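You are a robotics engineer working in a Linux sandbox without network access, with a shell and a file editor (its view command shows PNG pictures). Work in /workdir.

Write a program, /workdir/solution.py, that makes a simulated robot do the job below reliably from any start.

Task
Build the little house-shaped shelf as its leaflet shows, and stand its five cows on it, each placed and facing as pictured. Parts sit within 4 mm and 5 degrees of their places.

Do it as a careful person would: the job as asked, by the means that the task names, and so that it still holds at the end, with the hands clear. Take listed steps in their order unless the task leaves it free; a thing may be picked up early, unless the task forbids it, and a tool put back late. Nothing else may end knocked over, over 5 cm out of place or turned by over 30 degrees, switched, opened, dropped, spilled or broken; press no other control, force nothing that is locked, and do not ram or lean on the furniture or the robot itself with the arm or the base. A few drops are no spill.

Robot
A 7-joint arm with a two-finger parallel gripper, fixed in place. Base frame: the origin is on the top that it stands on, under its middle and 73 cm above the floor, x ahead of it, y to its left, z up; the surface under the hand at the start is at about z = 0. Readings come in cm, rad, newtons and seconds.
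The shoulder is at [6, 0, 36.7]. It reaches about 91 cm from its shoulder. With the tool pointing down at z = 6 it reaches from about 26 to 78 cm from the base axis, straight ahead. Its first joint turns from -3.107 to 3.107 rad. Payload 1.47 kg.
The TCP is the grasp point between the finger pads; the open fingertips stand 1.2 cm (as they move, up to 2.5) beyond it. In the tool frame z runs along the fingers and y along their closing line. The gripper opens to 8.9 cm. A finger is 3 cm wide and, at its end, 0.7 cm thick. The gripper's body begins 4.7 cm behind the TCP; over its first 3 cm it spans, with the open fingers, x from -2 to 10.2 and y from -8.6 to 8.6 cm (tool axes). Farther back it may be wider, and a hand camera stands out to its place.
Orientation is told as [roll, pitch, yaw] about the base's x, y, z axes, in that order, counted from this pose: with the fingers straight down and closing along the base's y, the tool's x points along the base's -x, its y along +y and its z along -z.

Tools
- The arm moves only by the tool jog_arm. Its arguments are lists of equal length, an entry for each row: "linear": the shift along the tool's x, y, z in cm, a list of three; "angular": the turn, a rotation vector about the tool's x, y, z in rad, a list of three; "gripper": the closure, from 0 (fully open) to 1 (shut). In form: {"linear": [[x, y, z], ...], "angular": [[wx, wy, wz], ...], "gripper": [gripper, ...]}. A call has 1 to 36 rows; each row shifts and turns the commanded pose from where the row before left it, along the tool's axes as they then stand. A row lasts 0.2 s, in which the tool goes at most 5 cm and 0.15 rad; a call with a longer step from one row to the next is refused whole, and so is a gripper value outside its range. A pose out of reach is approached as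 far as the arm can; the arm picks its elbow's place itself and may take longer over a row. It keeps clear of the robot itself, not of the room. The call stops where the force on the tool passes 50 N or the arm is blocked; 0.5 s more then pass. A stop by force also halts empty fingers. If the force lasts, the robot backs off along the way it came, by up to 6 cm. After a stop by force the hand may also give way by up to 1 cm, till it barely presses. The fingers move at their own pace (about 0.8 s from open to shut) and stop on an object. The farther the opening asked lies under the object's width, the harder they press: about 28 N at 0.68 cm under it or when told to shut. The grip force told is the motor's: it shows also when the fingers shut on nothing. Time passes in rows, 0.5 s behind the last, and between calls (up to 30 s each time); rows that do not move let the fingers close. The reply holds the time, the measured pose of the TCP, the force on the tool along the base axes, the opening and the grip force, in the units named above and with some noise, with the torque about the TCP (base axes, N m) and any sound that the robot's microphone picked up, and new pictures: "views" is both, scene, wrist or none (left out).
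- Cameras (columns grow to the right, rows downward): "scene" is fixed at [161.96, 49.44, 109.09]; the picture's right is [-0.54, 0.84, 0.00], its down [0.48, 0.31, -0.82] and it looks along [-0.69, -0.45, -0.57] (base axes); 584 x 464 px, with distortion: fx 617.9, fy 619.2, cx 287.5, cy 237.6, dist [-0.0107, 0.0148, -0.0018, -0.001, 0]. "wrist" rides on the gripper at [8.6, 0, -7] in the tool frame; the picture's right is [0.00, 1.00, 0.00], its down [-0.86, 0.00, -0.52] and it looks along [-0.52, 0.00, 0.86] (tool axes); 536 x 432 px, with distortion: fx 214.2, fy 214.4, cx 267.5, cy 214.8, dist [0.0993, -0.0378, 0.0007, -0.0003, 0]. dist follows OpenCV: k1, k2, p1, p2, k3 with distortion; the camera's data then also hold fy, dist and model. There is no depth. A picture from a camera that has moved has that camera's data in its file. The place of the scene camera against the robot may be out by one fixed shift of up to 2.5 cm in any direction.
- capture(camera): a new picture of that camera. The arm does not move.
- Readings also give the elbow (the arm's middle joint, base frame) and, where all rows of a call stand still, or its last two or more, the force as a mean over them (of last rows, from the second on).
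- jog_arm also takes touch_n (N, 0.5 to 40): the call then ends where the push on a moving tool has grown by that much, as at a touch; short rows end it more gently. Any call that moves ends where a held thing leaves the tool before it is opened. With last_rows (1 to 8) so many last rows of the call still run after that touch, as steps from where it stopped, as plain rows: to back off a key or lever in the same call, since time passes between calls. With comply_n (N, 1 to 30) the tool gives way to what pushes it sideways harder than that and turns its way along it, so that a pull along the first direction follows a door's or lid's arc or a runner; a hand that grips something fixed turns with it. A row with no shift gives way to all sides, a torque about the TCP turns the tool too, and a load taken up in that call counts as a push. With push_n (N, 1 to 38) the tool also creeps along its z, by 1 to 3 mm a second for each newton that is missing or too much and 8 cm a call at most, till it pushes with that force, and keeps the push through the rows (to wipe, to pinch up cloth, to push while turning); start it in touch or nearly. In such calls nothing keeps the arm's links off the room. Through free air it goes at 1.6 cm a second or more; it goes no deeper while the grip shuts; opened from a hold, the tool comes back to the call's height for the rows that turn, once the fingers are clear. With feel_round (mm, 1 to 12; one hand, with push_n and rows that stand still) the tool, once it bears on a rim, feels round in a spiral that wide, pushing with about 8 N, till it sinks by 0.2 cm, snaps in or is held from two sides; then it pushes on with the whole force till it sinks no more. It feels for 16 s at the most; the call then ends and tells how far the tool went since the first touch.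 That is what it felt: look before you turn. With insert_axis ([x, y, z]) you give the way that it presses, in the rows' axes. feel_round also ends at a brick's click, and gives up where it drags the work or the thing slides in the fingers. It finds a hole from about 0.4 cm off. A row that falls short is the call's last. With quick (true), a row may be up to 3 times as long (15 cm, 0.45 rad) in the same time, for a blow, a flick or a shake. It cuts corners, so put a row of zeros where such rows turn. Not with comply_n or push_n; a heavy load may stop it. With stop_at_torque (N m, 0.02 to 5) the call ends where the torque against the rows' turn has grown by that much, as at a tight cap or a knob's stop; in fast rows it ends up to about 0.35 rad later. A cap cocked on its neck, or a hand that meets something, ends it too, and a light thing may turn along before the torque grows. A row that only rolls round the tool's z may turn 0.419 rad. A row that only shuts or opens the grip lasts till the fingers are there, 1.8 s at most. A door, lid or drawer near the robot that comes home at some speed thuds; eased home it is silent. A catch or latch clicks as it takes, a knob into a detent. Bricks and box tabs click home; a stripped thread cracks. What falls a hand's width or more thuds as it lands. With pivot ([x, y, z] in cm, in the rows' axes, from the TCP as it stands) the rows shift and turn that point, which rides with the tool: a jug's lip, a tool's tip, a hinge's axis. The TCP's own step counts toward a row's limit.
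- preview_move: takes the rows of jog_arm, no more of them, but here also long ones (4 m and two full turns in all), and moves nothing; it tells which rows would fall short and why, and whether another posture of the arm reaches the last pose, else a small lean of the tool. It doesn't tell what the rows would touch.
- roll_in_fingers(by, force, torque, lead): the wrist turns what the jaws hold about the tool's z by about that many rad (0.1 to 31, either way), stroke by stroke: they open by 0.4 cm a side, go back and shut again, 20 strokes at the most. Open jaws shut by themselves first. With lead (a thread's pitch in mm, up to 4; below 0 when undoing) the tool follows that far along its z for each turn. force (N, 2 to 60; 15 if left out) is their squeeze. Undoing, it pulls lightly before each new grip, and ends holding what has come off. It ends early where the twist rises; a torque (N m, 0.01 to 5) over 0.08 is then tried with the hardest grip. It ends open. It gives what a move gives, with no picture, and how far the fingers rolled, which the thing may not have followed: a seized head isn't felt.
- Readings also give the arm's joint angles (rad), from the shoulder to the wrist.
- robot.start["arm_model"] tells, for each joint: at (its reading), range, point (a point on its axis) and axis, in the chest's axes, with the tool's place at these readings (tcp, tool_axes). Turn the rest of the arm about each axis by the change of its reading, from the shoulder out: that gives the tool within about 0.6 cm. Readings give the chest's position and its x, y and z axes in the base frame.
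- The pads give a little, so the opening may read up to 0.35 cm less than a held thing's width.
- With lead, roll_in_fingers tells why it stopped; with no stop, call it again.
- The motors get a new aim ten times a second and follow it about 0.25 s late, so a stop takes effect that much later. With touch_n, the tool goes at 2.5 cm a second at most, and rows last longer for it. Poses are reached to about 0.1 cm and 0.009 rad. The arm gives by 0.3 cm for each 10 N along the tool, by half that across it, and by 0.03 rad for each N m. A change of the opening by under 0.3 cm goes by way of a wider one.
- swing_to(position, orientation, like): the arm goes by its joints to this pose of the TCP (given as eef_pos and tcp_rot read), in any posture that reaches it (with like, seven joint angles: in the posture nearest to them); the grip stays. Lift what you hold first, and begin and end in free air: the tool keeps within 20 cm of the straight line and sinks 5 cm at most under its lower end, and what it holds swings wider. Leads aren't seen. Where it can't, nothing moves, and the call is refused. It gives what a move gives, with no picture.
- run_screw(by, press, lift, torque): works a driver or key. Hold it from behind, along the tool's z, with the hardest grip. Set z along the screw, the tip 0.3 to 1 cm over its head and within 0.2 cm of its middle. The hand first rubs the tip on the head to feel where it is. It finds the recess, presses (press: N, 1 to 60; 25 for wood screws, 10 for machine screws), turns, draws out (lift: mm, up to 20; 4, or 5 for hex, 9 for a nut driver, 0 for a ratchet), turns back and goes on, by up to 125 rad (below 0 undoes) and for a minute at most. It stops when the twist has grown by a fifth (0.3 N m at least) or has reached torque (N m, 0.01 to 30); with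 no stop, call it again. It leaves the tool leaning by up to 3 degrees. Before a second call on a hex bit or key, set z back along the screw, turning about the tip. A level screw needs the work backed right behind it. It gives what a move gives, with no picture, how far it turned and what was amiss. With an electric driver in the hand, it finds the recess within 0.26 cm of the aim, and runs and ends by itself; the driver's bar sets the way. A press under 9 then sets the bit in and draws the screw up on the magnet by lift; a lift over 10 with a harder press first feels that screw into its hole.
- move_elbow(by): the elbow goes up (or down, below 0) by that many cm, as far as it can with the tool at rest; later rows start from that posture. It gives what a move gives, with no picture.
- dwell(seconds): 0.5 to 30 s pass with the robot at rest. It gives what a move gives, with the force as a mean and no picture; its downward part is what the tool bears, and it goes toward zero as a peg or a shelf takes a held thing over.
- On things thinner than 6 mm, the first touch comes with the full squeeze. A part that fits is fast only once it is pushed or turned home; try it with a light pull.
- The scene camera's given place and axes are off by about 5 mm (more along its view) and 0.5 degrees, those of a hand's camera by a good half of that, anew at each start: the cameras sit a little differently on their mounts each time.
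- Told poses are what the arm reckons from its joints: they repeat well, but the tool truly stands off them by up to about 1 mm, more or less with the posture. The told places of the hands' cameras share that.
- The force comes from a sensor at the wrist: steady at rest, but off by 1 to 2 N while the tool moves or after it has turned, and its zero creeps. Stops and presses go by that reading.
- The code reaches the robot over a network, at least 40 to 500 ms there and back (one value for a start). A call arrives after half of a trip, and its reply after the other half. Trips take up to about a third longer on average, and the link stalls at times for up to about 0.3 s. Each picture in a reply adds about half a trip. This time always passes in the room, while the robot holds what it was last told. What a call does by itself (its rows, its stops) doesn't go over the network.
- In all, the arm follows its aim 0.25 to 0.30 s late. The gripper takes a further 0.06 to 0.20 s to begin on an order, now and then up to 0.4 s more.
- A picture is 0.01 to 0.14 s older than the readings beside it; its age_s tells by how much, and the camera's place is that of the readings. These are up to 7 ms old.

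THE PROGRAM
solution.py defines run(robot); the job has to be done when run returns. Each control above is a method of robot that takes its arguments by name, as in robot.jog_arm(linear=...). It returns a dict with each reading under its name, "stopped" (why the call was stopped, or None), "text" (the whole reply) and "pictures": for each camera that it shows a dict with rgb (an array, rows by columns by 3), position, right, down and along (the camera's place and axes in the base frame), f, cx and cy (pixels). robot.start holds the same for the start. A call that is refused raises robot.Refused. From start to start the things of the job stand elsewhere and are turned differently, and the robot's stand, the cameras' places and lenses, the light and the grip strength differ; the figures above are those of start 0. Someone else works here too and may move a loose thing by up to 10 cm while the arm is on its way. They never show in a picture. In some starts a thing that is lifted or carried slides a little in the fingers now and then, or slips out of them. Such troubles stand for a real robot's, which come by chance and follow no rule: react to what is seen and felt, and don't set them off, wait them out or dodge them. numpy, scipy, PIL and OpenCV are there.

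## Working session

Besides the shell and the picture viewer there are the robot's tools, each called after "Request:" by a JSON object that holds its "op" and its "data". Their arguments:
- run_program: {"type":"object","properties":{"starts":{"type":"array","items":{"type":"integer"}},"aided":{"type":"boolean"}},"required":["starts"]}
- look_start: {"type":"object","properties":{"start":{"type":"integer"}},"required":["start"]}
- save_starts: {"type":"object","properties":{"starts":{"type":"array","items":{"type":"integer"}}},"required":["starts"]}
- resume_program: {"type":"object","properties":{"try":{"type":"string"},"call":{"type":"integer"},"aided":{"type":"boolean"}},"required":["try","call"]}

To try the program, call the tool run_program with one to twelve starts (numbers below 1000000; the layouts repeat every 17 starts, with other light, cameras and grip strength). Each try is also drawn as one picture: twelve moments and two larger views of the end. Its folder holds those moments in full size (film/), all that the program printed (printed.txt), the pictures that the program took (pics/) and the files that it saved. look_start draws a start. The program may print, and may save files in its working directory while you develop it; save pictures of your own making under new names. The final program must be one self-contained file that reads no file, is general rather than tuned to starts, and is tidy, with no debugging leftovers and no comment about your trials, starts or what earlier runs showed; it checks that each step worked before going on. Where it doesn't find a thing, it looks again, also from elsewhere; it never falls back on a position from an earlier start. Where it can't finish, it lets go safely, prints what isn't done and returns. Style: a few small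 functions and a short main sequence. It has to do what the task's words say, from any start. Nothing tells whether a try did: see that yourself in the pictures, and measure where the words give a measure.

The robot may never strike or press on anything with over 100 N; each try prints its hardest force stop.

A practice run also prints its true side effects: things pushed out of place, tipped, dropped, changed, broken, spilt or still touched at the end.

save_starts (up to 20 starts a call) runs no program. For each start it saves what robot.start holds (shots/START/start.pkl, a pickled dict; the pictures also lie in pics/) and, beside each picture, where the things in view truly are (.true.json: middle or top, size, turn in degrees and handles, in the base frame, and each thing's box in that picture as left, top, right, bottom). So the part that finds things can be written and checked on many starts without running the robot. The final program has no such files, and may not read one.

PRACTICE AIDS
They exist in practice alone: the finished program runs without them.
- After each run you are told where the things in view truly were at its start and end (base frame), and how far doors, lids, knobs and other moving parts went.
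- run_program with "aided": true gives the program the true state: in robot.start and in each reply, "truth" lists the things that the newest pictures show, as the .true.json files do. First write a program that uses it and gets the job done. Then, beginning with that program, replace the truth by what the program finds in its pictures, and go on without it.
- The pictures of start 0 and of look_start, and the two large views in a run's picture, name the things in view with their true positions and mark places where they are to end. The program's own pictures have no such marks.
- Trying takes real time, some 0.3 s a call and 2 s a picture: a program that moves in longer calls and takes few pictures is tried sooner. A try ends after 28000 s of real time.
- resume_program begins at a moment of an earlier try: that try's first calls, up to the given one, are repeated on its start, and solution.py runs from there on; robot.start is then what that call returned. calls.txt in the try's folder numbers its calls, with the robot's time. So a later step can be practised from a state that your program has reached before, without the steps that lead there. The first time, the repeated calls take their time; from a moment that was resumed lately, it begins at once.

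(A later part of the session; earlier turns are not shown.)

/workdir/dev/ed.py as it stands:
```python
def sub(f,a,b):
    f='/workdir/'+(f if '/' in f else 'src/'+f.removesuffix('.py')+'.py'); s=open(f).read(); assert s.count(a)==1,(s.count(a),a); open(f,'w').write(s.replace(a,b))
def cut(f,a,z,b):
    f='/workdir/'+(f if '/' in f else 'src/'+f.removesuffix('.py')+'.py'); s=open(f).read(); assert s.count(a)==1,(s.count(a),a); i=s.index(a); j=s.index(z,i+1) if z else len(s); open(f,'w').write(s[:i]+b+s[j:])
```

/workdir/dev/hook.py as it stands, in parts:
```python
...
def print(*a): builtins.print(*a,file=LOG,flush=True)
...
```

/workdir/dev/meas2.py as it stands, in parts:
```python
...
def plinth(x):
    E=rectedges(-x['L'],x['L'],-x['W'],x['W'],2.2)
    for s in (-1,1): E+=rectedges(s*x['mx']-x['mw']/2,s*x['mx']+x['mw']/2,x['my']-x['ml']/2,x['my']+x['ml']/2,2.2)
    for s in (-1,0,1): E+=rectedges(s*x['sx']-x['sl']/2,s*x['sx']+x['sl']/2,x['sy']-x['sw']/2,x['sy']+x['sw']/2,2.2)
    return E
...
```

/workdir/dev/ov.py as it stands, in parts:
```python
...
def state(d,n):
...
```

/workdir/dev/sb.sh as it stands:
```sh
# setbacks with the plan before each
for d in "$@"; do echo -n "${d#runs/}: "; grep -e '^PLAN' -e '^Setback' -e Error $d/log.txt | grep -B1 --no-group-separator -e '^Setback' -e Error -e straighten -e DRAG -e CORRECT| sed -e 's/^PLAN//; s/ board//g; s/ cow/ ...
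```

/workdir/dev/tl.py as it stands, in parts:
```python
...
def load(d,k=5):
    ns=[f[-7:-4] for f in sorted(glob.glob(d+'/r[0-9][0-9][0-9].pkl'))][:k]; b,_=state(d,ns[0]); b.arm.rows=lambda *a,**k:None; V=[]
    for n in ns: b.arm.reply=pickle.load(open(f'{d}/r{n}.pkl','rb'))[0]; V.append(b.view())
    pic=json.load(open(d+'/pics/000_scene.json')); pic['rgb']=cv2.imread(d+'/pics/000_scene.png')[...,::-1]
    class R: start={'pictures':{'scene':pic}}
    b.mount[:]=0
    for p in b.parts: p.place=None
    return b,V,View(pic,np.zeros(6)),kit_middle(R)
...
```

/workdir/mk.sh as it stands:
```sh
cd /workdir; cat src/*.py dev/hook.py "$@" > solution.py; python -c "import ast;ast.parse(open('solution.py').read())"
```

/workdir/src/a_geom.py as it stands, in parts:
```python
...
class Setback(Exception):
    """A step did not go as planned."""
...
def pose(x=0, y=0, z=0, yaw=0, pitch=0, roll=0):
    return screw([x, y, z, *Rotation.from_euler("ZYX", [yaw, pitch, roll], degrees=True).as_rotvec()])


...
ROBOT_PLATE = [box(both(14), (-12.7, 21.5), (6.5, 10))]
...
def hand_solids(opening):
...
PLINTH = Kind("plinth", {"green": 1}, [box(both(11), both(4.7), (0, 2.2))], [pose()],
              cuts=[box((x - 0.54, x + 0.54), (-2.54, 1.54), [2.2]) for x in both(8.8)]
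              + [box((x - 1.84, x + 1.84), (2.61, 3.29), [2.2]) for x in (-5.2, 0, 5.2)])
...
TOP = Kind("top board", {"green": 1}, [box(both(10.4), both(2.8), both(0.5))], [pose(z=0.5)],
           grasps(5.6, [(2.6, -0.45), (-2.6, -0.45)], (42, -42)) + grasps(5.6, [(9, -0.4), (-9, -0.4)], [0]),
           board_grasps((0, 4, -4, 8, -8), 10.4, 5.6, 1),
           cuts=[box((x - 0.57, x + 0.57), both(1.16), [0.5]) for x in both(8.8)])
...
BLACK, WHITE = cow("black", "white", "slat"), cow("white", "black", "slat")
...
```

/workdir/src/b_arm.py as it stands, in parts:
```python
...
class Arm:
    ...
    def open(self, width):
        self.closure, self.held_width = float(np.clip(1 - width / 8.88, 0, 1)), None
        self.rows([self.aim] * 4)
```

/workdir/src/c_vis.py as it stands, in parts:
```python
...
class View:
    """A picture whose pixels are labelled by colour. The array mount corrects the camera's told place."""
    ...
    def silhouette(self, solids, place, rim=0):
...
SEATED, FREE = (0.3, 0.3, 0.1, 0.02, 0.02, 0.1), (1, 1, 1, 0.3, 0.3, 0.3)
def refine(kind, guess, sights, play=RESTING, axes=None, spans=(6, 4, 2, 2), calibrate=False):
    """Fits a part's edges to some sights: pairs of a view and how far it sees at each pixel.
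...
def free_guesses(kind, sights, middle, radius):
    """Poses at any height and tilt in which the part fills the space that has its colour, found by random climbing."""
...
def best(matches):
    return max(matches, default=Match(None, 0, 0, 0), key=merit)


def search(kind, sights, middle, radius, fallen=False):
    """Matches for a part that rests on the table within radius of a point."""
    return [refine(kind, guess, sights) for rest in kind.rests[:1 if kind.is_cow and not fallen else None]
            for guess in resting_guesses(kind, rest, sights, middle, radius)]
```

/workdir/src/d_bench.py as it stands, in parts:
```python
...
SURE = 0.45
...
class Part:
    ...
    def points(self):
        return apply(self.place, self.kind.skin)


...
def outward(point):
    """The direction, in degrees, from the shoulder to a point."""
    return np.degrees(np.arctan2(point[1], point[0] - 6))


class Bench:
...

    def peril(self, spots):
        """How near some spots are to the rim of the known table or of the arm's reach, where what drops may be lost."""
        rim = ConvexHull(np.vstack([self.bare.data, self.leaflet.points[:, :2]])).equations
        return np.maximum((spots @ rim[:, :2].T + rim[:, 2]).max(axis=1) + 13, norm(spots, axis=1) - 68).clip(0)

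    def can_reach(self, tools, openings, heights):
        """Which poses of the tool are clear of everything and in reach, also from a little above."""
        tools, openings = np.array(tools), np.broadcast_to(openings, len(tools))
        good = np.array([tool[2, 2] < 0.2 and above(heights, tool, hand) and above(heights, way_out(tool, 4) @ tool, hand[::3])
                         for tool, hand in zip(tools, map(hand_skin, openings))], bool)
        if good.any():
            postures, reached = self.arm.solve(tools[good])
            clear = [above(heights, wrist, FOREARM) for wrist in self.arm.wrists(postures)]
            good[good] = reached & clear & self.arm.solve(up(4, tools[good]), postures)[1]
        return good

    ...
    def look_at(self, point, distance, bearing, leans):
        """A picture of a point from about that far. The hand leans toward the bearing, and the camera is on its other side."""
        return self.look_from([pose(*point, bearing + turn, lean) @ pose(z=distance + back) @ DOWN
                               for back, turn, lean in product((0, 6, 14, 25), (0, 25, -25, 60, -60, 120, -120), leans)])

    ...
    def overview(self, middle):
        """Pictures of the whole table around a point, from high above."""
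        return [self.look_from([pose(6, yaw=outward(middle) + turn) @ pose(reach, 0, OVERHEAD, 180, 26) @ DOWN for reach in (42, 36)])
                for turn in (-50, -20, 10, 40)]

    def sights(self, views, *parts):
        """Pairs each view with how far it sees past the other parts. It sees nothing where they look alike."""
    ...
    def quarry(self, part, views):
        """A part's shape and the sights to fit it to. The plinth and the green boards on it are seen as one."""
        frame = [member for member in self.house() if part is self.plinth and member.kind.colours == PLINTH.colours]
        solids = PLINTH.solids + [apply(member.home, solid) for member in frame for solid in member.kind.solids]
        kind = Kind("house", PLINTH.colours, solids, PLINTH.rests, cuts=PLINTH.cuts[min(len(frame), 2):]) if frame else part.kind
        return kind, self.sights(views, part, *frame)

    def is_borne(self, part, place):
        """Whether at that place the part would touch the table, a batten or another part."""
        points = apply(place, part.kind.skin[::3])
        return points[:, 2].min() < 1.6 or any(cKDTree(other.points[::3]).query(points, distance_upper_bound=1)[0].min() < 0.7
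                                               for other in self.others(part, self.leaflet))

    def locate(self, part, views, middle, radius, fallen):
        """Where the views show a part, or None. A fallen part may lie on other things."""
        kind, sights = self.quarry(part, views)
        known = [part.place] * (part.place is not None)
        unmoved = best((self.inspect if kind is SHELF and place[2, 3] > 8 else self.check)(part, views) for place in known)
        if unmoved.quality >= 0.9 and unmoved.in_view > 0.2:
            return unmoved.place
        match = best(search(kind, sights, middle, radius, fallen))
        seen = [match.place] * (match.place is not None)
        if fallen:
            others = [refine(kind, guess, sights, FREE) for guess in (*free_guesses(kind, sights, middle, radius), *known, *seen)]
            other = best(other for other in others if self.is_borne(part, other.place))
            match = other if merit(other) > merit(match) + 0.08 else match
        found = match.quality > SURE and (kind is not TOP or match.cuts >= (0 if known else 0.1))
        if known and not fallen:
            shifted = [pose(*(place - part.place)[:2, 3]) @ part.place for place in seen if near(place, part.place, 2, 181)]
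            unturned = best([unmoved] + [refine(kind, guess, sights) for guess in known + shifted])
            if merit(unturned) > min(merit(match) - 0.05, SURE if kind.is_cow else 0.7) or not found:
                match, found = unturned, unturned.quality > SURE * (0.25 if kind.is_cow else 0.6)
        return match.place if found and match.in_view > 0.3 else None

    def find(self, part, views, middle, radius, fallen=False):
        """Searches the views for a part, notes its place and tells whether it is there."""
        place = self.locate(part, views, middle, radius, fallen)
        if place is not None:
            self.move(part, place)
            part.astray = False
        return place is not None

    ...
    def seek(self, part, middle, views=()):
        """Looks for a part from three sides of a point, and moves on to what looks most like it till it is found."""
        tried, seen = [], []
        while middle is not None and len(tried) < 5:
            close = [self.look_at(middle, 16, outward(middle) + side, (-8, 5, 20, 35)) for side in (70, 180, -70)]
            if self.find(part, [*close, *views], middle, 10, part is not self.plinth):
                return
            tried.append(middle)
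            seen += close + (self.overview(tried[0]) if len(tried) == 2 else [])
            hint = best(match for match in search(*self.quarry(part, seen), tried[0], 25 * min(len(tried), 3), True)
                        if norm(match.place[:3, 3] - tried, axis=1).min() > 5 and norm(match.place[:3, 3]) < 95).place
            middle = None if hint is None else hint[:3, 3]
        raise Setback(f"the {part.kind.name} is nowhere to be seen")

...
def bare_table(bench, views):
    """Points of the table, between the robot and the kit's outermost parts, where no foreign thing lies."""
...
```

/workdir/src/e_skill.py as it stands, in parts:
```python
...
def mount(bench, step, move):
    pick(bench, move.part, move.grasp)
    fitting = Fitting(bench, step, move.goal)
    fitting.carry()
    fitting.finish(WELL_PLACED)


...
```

```bash
cd /workdir; sed -n 313,324p src/d_bench.py; cd dev; cat > p.py <<'E'
from ed import *
cut('d_bench','    def peril(self','    def can_reach','''    def beyond(self, spots):
        """How far some spots lie outside the rim of the known table."""
        rim = ConvexHull(np.vstack([self.bare.data, self.leaflet.points[:, :2]])).equations
        return (spots @ rim[:, :2].T + rim[:, 2]).max(axis=-1)

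    def peril(self, spots):
        """How near some spots are to that rim or to the end of the arm's reach, where what drops may be lost."""
        return np.maximum(self.beyond(spots) + 13, norm(spots, axis=1) - 68).clip(0)

    def wary_search(self, part, views, middle, radius, fallen):
        """Matches for a part. Past the known table only a very good one counts, as gleams on the floor look like parts."""
        return [match for match in search(*self.quarry(part, views), middle, radius, fallen)
                if self.bare is None or self.beyond(match.place[:2, 3]) < 4 or match.quality > 0.7]

''')
sub('d_bench','match = best(search(kind, sights, middle, radius, fallen))','match = best(self.wary_search(part, views, middle, radius, fallen))')
E
cd ..; cat > dev/t2.py <<'E'
import sys,json,time; __name__='x'
exec(open('dev/ov.py').read()); np.set_printoptions(suppress=True,precision=2,linewidth=200)
d='runs/025_start124'; ns=sorted(int(f.split('/r')[-1][:-4]) for f in glob.glob(d+'/r[0-9]*.pkl'))
def pic(n,b):
    f='runs/033_start175/pics/%03d_wrist'%n; c=json.load(open(f+'.json')); c['rgb']=cv2.imread(f+'.png')[...,::-1].copy()
    v=View(c,b.mount); r=b.arm.reply; v0=View(r['pictures']['wrist'],b.mount)
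    v.robot=v0.silhouette(hand_solids(2.5)[:8],b.arm.tool,6)|v.silhouette(ROBOT_PLATE,pose(),6); v.robot[355:]=True
    return v
N=sorted(int(f.split('/')[-1].split('_')[0]) for f in glob.glob('runs/033_start175/pics/*wrist.png'))
b0,_=state(d,[n for n in ns if n>24][0]); b0.mount[:]=0
V=[pic(n,b0) for n in N[1:10]]
for _ in range(2): b0.plinth.place=refine(PLINTH,b0.plinth.place,b0.sights(V,b0.plinth),calibrate=True).place
b,_=state(d,509); b.mount[:]=b0.mount; b.bare=cKDTree(bare_table(b0,V[:4])); p=[p for p in b.parts if p.kind is WHITE][0]
rim=ConvexHull(np.vstack([b.bare.data,b.leaflet.points[:,:2]])).equations
def top(ms): return ['(%d,%d) q%.2f v%.2f out%d'%(*m.place[:2,3],m.quality,m.in_view,(rim[:,:2]@m.place[:2,3]+rim[:,2]).max()) for m in sorted(ms,key=merit)[::-1][:3]]
E
cat > dev/t3.py <<'E'
exec(open('dev/t2.py').read())
for ks,mid,r in (((471,474,477),(33,-14),25),((463,465,471,474,477),(33,-14),35),((481,484,487,463,465),(45,0),10),((506,509,512,499,501),(46,13),10),((517,520,523,499,501),(43,33),10),((506,509,512,517,520,523,526,528,530,532),(46,13),75),((560,563,565,554,556),(15,25),10)):
    t=time.time(); k,S=b.quarry(p,[pic(k,b) for k in ks]); m=np.r_[mid,0.]; print(ks[0],r,top(search(k,S,m,r,True)),'%.0fs'%(time.time()-t), top([x for x in [refine(k,g,S,FREE) for g in free_guesses(k,S,m,r)] if b.is_borne(p,x.place)])[:1] if r==10 else '')
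E
python dev/t3.py
```

```text
def bare_table(bench, views):
    """Points of the table, between the robot and the kit's outermost parts, where no foreign thing lies."""
    frame = bench.leaflet.place
    kit = apply(inv(frame), np.vstack([part.points for part in bench.loose()]))
    front = min(kit[:, 0].min(), inv(frame)[0, 3])
    points = apply(frame, box(np.arange(front, kit[:, 0].max()), np.arange(kit[:, 1].min(), kit[:, 1].max()), [0]))
    foreign = Kind("foreign thing", {"roof": 1, "blue": 1, "black": 1, "green": 1}, [], [])
    return points[colour_share(foreign, points, bench.sights(views, Part(foreign))) < 0.5, :2]


def find_leaflet(bench, views, middle):
    """Finds the white sheet with green print, and with it the wall behind. A second look shows it whole."""
471 25 ['(45,1) q0.32 v1.00 out2', '(44,0) q0.31 v1.00 out0', '(44,3) q0.29 v1.00 out4'] 4s 
463 35 ['(11,-32) q0.88 v1.00 out-15', '(11,-32) q0.71 v1.00 out-15', '(12,-32) q0.69 v1.00 out-16'] 7s 
481 10 ['(41,10) q0.30 v1.00 out11', '(41,10) q0.24 v1.00 out11', '(42,11) q0.22 v1.00 out11'] 3s ['(42,11) q0.46 v1.00 out12']
506 10 ['(49,12) q0.29 v1.00 out13', '(49,12) q0.26 v1.00 out13', '(49,13) q0.25 v1.00 out13'] 6s ['(55,15) q0.24 v1.00 out16']
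517 10 ['(47,33) q0.36 v1.00 out34', '(47,36) q0.32 v1.00 out36', '(46,31) q0.31 v1.00 out32'] 6s []
506 75 ['(11,-32) q0.90 v1.00 out-15', '(12,-31) q0.85 v1.00 out-15', '(30,-53) q0.78 v0.64 out-12'] 33s 
560 10 ['(22,30) q0.21 v1.00 out31', '(21,31) q0.21 v1.00 out31', '(21,32) q0.20 v1.00 out32'] 5s []
```

```bash
cd /workdir/dev; cat > p.py <<'E'
from ed import *
cut('d_bench','    def peril(self','    def can_reach','''    def beyond(self, spots):
        """How far some spots lie outside the rim of the known table."""
        rim = ConvexHull(np.vstack([self.bare.data, self.leaflet.points[:, :2]])).equations
        return (spots @ rim[:, :2].T + rim[:, 2]).max(axis=-1)

    def peril(self, spots):
        """How near some spots are to that rim or to the end of the arm's reach, where what drops may be lost."""
        return np.maximum(self.beyond(spots) + 13, norm(spots, axis=1) - 68).clip(0)

    def is_credible(self, match):
        """At that rim and past it only a good match counts, as gleams on the floor can look like a part."""
        return self.bare is None or match.quality > 0.6 or self.beyond(match.place[:2, 3]) < -3

''')
sub('d_bench','''        found = match.quality > SURE and (kind is not TOP''','''        found = match.quality > SURE and self.is_credible(match) and (kind is not TOP''')
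cut('d_bench','        tried, seen = [], []','        raise Setback(f"the {part.kind.name} is nowhere','''        tried, seen, centre = [], list(views), middle if part is self.plinth else self.plinth.place[:3, 3]
        while middle is not None and len(tried) < 5:
            tried.append(middle)
            with suppress(Setback):
                close = [self.look_at(middle, 16, outward(middle) + side, (-8, 5, 20, 35)) for side in (70, 180, -70)]
                if self.find(part, [*close, *views], middle, 10, part is not self.plinth):
                    return
                seen += close
            seen += self.overview((centre + tried[0]) / 2) if len(tried) == 2 else []
            hints = filter(self.is_credible, search(*self.quarry(part, seen), tried[0], 15 + 20 * min(len(tried), 3), True))
            hint = best(match for match in hints if norm(match.place[:3, 3] - tried, axis=1).min() > 5 and norm(match.place[:3, 3]) < 95).place
            middle = None if hint is None else hint[:3, 3]
''')
E
python p.py; cd ..; cat > dev/t3.py <<'E'
exec(open('dev/t2.py').read())
for ks,mid in (((481,484,487,463,465),(45,0)),((471,474,477,463,465),(36,-10))):
    print(b.locate(p,[pic(k,b) for k in ks],np.r_[mid,0.],10,True))
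Q=[471,474,477]
def la(m,*a):
    if not Q: print('next look',m); raise SystemExit
    return pic(Q.pop(0),b)
b.look_at=la; b.seek(p,np.array([33,-14,2.]),[pic(463,b),pic(465,b)])
E
python dev/t3.py; awk 'length>150' src/*.py | wc -l; sh mk.sh
```

```text
None
None
next look [ 11.68 -32.27   1.21]
0
```

Request:
{"op": "run_program", "data": {"starts": [175,179,180,165], "aided": true}}

```text
start 175: the program ran to its end; ended at 1459 s after 714 calls; force stops 0; side effects: none; picture: runs/034_start175/film.png
truly, at the start (base frame, cm): green plinth middle [40.8, -29.1, 1.1], turned -175.0 degrees; grooved side board middle [71.2, -25.9, 1.7], turned 107.0 degrees; grooved side board middle [62.6, -28.5, 1.7], turned 107.0 degrees; pointed back slat middle [18.9, -21.7, 1.3], turned -169.0 degrees; pointed back slat middle [12.3, -22.9, 1.3], turned -169.0 degrees; pointed back slat middle [5.7, -24.1, 1.3], turned -169.0 degrees; sliding shelf board middle [39.0, -12.4, 0.5], turned -40.0 degrees; slotted top board middle [62.1, -46.2, 0.5], turned 175.0 degrees; gable roof middle [8.4, -42.4, 5.6], turned 179.0 degrees; little black cow middle [35.8, -46.2, 2.4], turned -92.0 degrees; little pink cow middle [44.5, -42.2, 2.4], turned 16.0 degrees; little brown cow middle [27.6, -41.4, 2.4], turned 108.0 degrees; little white cow middle [34.9, -39.3, 2.4], turned -5.0 degrees; little yellow cow middle [53.5, -13.7, 2.4], turned -62.0 degrees; pine batten frame middle [12.3, -22.6, 0.5], turned -169.0 degrees; starred arch middle [-11.0, -31.0, 3.2], turned -90.0 degrees
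truly, at the end (base frame, cm): green plinth middle [40.8, -29.1, 1.1], turned -175.0 degrees; grooved side board middle [32.0, -29.4, 9.4], turned 5.0 degrees; grooved side board middle [49.6, -27.9, 9.4], turned -175.0 degrees; pointed back slat middle [46.2, -31.6, 9.3], turned 5.0 degrees; pointed back slat middle [35.9, -32.8, 9.3], turned 5.0 degrees; pointed back slat middle [41.1, -32.0, 9.3], turned 5.0 degrees; sliding shelf board middle [40.9, -28.7, 9.1], turned 5.0 degrees; slotted top board middle [40.8, -28.7, 16.5], turned -175.0 degrees; gable roof middle [40.8, -28.7, 22.6], turned 5.0 degrees; little black cow middle [44.7, -28.4, 4.6], turned -175.0 degrees; little pink cow middle [36.8, -29.0, 4.6], turned 6.0 degrees; little brown cow middle [44.7, -28.3, 12.0], turned -175.0 degrees; little white cow middle [36.9, -28.9, 12.0], turned 6.0 degrees; little yellow cow middle [40.8, -28.7, 19.4], turned -175.0 degrees; pine batten frame middle [12.0, -22.6, 0.5], turned -169.0 degrees

start 179: the program ran to its end; ended at 2629 s after 1032 calls; force stops 0; side effects: house cow brown on the floor; picture: runs/034_start179/film.png
truly, at the start (base frame, cm): green plinth middle [31.1, -39.4, 1.1], turned -91.0 degrees; grooved side board middle [26.1, -7.8, 1.7], turned 180.0 degrees; grooved side board middle [26.1, -16.8, 1.7], turned 180.0 degrees; pointed back slat middle [19.9, -58.9, 1.3], turned -108.0 degrees; pointed back slat middle [17.8, -65.3, 1.3], turned -108.0 degrees; pointed back slat middle [15.7, -71.6, 1.3], turned -108.0 degrees; sliding shelf board middle [19.9, -41.5, 0.5], turned -92.0 degrees; slotted top board middle [46.6, -9.1, 0.5], turned 89.0 degrees; gable roof middle [42.9, -72.6, 5.6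], turned 105.0 degrees; little black cow middle [39.8, -46.9, 2.4], turned -105.0 degrees; little pink cow middle [36.0, -24.0, 2.4], turned -162.0 degrees; little brown cow middle [38.5, -56.2, 2.4], turned -14.0 degrees; little white cow middle [44.9, -38.4, 2.4], turned 75.0 degrees; little yellow cow middle [11.4, -31.4, 2.4], turned -124.0 degrees
truly, at the end (base frame, cm): green plinth middle [31.1, -39.5, 1.1], turned -91.0 degrees; grooved side board middle [30.5, -48.3, 9.4], turned 89.0 degrees; grooved side board middle [30.8, -30.7, 9.4], turned -91.0 degrees; pointed back slat middle [34.2, -34.4, 9.3], turned 89.0 degrees; pointed back slat middle [34.0, -44.7, 9.3], turned 89.0 degrees; pointed back slat middle [34.1, -39.5, 9.3], turned 89.0 degrees; sliding shelf board middle [30.7, -39.5, 9.1], turned 89.0 degrees; slotted top board middle [46.6, -9.1, 0.5], turned 89.0 degrees; gable roof middle [42.9, -72.6, 5.6], turned 105.0 degrees; little black cow middle [30.8, -35.4, 4.6], turned -89.0 degrees; little pink cow middle [30.5, -43.4, 4.6], turned 87.0 degrees; little brown cow middle [-141.4, -44.1, -71.7], turned 59.0 degrees; little white cow middle [44.9, -38.4, 2.4], turned 75.0 degrees; little yellow cow middle [11.2, -31.2, 2.4], turned -132.0 degrees; pine batten frame middle [17.6, -65.2, 0.5], turned -108.0 degrees; pine batten frame middle [25.9, -12.3, 0.5], turned -90.0 degrees

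start 180: the program ran to its end; ended at 1580 s after 681 calls; force stops 0; side effects: none; picture: runs/034_start180/film.png
truly, at the start (base frame, cm): green plinth middle [39.0, -24.0, 1.1], turned 177.0 degrees; grooved side board middle [69.8, -17.1, 1.7], turned 101.0 degrees; grooved side board middle [61.0, -18.9, 1.7], turned 101.0 degrees; pointed back slat middle [22.8, -21.8, 1.3], turned -180.0 degrees; pointed back slat middle [16.1, -21.8, 1.3], turned -180.0 degrees; pointed back slat middle [9.4, -21.8, 1.3], turned -180.0 degrees; sliding shelf board middle [38.9, -4.2, 0.5], turned -81.0 degrees; slotted top board middle [72.8, -35.1, 0.5], turned -171.0 degrees; gable roof middle [5.6, -38.4, 5.6], turned 1.0 degrees; little black cow middle [29.1, -10.5, 2.4], turned -163.0 degrees; little pink cow middle [67.8, -49.4, 2.4], turned 120.0 degrees; little brown cow middle [25.5, -39.9, 2.4], turned -72.0 degrees; little white cow middle [35.4, -37.5, 2.4], turned 175.0 degrees; little yellow cow middle [55.4, -38.0, 2.4], turned 109.0 degrees; pine batten frame middle [65.3, -17.8, 0.5], turned -169.0 degrees
truly, at the end (base frame, cm): green plinth middle [39.0, -24.0, 1.1], turned 177.0 degrees; grooved side board middle [30.2, -23.1, 9.4], turned -3.0 degrees; grooved side board middle [47.8, -24.0, 9.4], turned 177.0 degrees; pointed back slat middle [44.0, -27.3, 9.3], turned -3.0 degrees; pointed back slat middle [33.6, -26.7, 9.3], turned -3.0 degrees; pointed back slat middle [38.8, -27.0, 9.3], turned -3.0 degrees; sliding shelf board middle [39.0, -23.5, 9.1], turned 177.0 degrees; slotted top board middle [38.9, -23.6, 16.5], turned 177.0 degrees; gable roof middle [39.0, -23.6, 22.6], turned 177.0 degrees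; little black cow middle [43.1, -23.8, 4.6], turned 178.0 degrees; little pink cow middle [35.0, -23.3, 4.6], turned -4.0 degrees; little brown cow middle [43.0, -23.7, 12.0], turned 179.0 degrees; little white cow middle [34.9, -23.3, 12.0], turned -2.0 degrees; little yellow cow middle [39.0, -23.5, 19.4], turned 177.0 degrees; pine batten frame middle [16.3, -21.4, 0.5], turned -180.0 degrees

start 165: the program ran to its end; ended at 2068 s after 991 calls; force stops 0; side effects: none; picture: runs/034_start165/film.png
truly, at the start (base frame, cm): green plinth middle [49.1, -31.8, 1.1], turned 179.0 degrees; grooved side board middle [81.8, -22.3, 1.7], turned 90.0 degrees; grooved side board middle [72.8, -22.3, 1.7], turned 90.0 degrees; pointed back slat middle [31.8, -23.4, 1.3], turned 164.0 degrees; pointed back slat middle [25.4, -21.6, 1.3], turned 164.0 degrees; pointed back slat middle [18.9, -19.8, 1.3], turned 164.0 degrees; sliding shelf board middle [55.5, -20.3, 0.5], turned 179.0 degrees; slotted top board middle [76.2, -40.5, 0.5], turned 154.0 degrees; gable roof middle [19.0, -53.8, 5.6], turned -84.0 degrees; little black cow middle [26.8, -42.8, 2.4], turned 89.0 degrees; little pink cow middle [60.4, -42.5, 2.4], turned 90.0 degrees; little brown cow middle [45.9, -11.7, 2.4], turned -125.0 degrees; little white cow middle [54.3, -41.6, 2.4], turned 143.0 degrees; little yellow cow middle [32.8, -37.2, 2.4], turned -77.0 degrees; pine batten frame middle [25.4, -21.3, 0.5], turned 164.0 degrees
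truly, at the end (base frame, cm): green plinth middle [49.1, -31.9, 1.1], turned 179.0 degrees; grooved side board middle [40.3, -31.3, 9.4], turned -1.0 degrees; grooved side board middle [57.9, -31.5, 9.4], turned 179.0 degrees; pointed back slat middle [54.2, -34.9, 9.3], turned -1.0 degrees; pointed back slat middle [43.8, -34.8, 9.3], turned -1.0 degrees; pointed back slat middle [49.0, -34.8, 9.3], turned -1.0 degrees; sliding shelf board middle [49.1, -31.5, 9.1], turned 179.0 degrees; slotted top board middle [49.0, -31.4, 16.5], turned -1.0 degrees; gable roof middle [49.1, -31.4, 22.6], turned 179.0 degrees; little black cow middle [53.1, -31.3, 4.6], turned 179.0 degrees; little pink cow middle [45.1, -31.2, 4.6], turned -2.0 degrees; little brown cow middle [53.1, -31.3, 12.0], turned -178.0 degrees; little white cow middle [45.0, -31.3, 12.0], turned -2.0 degrees; little yellow cow middle [49.0, -31.4, 19.4], turned -179.0 degrees; pine batten frame middle [25.7, -21.3, 0.5], turned 165.0 degrees
```

```bash
cd /workdir; W=800 sh dev/sb.sh runs/034_*; grep -c "Not done" runs/034_*/log.txt; grep -h "FALLEN" runs/034_*/log.txt | cut -c1-130 | head -24
```

```text
034_start165: #41 side:3 g0|#76 side:4 DRAG P|#117 side:4 g0|!part slipped out of the fingers|#146 side:4 g0|!part slipped out of the fingers|#480 slat:9 g0|#534 straighten|#534 brown:12 g5|!part slipped out of the fingers|#620 white:13 g0 P|!part slipped out of the fingers|#650 white:13 g250 P|!part slipped out of the fingers|#836 roof:2 g0|!part slipped out of the fingers|!hand cannot get at the roof|

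034_start175: #128 black:14 g4|!black is not where it was|#357 slat:9 g1|#416 straighten|#416 brown:12 g5|#460 straighten|#471 straighten|#495 white:13 g5|#544 straighten|#555 straighten|#621 roof:2 g0|!part slipped out of the fingers|

034_start179: #212 shelf:6 g1|!part slipped out of the fingers|#347 slat:9 g1|!part slipped out of the fingers|#515 brown:12 g5|!part slipped out of the fingers|14x !brown is nowhere to be seen|

034_start180: #75 side:4 g0|!part slipped out of the fingers|#237 shelf:6 g1|!shelf is not where it was|#379 slat:9 g1|#433 straighten|#465 white:13 g5|!part slipped out of the fingers|

runs/034_start165/log.txt:0
runs/034_start175/log.txt:0
runs/034_start179/log.txt:5
runs/034_start180/log.txt:0
  find#99 side b True FALLEN q0.66 v0.84 (74.3 -19.6 1.8)(-91 -0 -0) [([74.4, -19.7, 1.7], 93.0, 90), ([57.8, -31.5, 9.4], 179.0, 
  find#146 side b True FALLEN q0.77 v1.00 (72.8 -21.9 1.7)(91 -0 0) [([72.9, -22.0, 1.7], -163.0, 90), ([57.8, -31.5, 9.4], 179.0,
  find#180 side b False FALLEN q0.00 v0.31 (40.1 -31.2 0.7)(0 0 0) [([41.2, -10.9, 2.8], -1.0, 90), ([57.8, -31.5, 9.4], 179.0, 0)
  find#190 side b True FALLEN q0.72 v1.00 (41.2 -10.8 2.9)(89 -0 90) [([41.2, -10.9, 2.8], -1.0, 90), ([57.8, -31.5, 9.4], 179.0, 
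  find#226 side b True FALLEN q0.87 v1.00 (59.5 -5.4 0.7)(1 0 0) [([59.6, -5.5, 0.7], -93.0, 90), ([57.8, -31.5, 9.4], 179.0, 0)]
  find#563 brown  True FALLEN q0.87 v1.00 (54.2 -10.2 1.3)(10 -2 -86) [([54.2, -10.2, 1.3], 11.0, 85)]
  find#650 white  True FALLEN q0.86 v1.00 (61.5 -42.8 1.2)(162 -3 86) [([61.5, -42.7, 1.2], 162.0, 89)]
  find#677 white  True FALLEN q0.94 v1.00 (52.2 -45.7 1.2)(-110 -3 86) [([52.2, -45.7, 1.2], -110.0, 89)]
  find#872 roof True FALLEN q0.73 v1.00 (20.1 -51.3 2.7)(117 -0 -90) [([15.2, -53.9, 2.8], -63.0, 90)]
  find#896 roof True FALLEN q0.72 v1.00 (20.1 -51.2 2.8)(-63 -0 91) [([15.2, -53.9, 2.8], -63.0, 90)]
  find#946 roof True FALLEN q0.83 v1.00 (14.0 -49.4 -0.1)(104 -0 0) [([14.0, -49.4, 5.6], 104.0, 0)]
  find#153 black  True FALLEN q0.86 v0.97 (31.0 -44.0 2.4)(-98 0 -0) [([31.0, -44.0, 2.4], -98.0, 0)]
  find#664 roof True FALLEN q0.97 v1.00 (8.4 -42.6 -0.1)(-3 -0 -0) [([8.4, -42.5, 5.6], 177.0, 0)]
  find#245 shelf  True FALLEN q0.98 v1.00 (15.3 -39.0 0.6)(-107 0 0) [([15.3, -39.1, 0.5], 74.0, 0)]
  find#373 slat True FALLEN q0.77 v1.00 (21.0 -59.6 1.3)(-20 0 -0) [([34.1, -34.3, 9.3], 89.0, 0), ([21.0, -59.7, 1.3], -110.0, 90
  find#540 brown  False FALLEN q0.00 v1.00 (16.5 -45.2 2.4)(0 0 0) [([-141.4, -44.1, -71.7], 59.0, 85)]
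  find#550 brown  False FALLEN q0.00 v1.00 (16.5 -45.2 2.4)(0 0 0) [([-141.4, -44.1, -71.7], 59.0, 85)]
  find#568 brown  False FALLEN q0.00 v0.40 (16.5 -45.2 2.4)(0 0 0) [([-141.4, -44.1, -71.7], 59.0, 85)]
  find#584 brown  False FALLEN q0.00 v1.00 (16.5 -45.2 2.4)(0 0 0) [([-141.4, -44.1, -71.7], 59.0, 85)]
  find#594 brown  False FALLEN q0.00 v1.00 (16.5 -45.2 2.4)(0 0 0) [([-141.4, -44.1, -71.7], 59.0, 85)]
  find#612 brown  False FALLEN q0.00 v0.39 (16.5 -45.2 2.4)(0 0 0) [([-141.4, -44.1, -71.7], 59.0, 85)]
  find#628 brown  False FALLEN q0.00 v1.00 (16.5 -45.2 2.4)(0 0 0) [([-141.4, -44.1, -71.7], 59.0, 85)]
  find#638 brown  False FALLEN q0.00 v1.00 (16.5 -45.2 2.4)(0 0 0) [([-141.4, -44.1, -71.7], 59.0, 85)]
  find#656 brown  False FALLEN q0.00 v0.40 (16.5 -45.2 2.4)(0 0 0) [([-141.4, -44.1, -71.7], 59.0, 85)]
```

```bash
cd /workdir && cat src/*.py > solution.py && cp solution.py dev/sol_035.py && wc -l solution.py && grep -n -i -E "pickle|truth|hook|open\(" solution.py; python -c "import ast;ast.parse(open('solution.py').read());print('ok')"; cat dev/me.py | head -40
```

```text
1604 solution.py
406:    def open(self, width):
789:            arm.open(opening)
1234:    arm.open(0)
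1291:            bench.arm.open(width)
1309:    arm.open(max(bench.grasp.width, arm.held_width or 0) + PLAY_AT_RELEASE)
1463:        self.arm.open(self.grasp.width + PLAY_AT_RELEASE)
1528:    arm.open(0)
1543:    arm.open(0 if holding else arm.opening + PLAY_AT_RELEASE * (arm.closure == 1))
1589:        arm.open(arm.opening + PLAY_AT_PICKING)
ok
# end errors from typed truth: start plinth shelf roof black pink brown white yellow (x y yaw each)
import sys,numpy as np
G=[('shelf',0,180),('roof',0,180),('black',-4,360),('pink',4,360),('brown',-4,360),('white',4,360),('yellow',0,360)]
for l in sys.stdin:
    v=np.array(l.split(),float); P,*T=v[1:].reshape(-1,3); a=np.radians(P[2]); R=np.array([[np.cos(a),np.sin(a)],[-np.sin(a),np.cos(a)]])
    E=[(n,np.linalg.norm(R@(t-P)[:2]-(x,-.5)),(t[2]-P[2]-180*(x>0)+m/2)%m-m/2) for t,(n,x,m) in zip(T,G)]
    print(int(v[0]),'OK' if all(d<.4 and abs(y)<5 for _,d,y in E) else 'BAD',*['%s %.1fmm %+d'%(n,10*d,y) for n,d,y in E])
```

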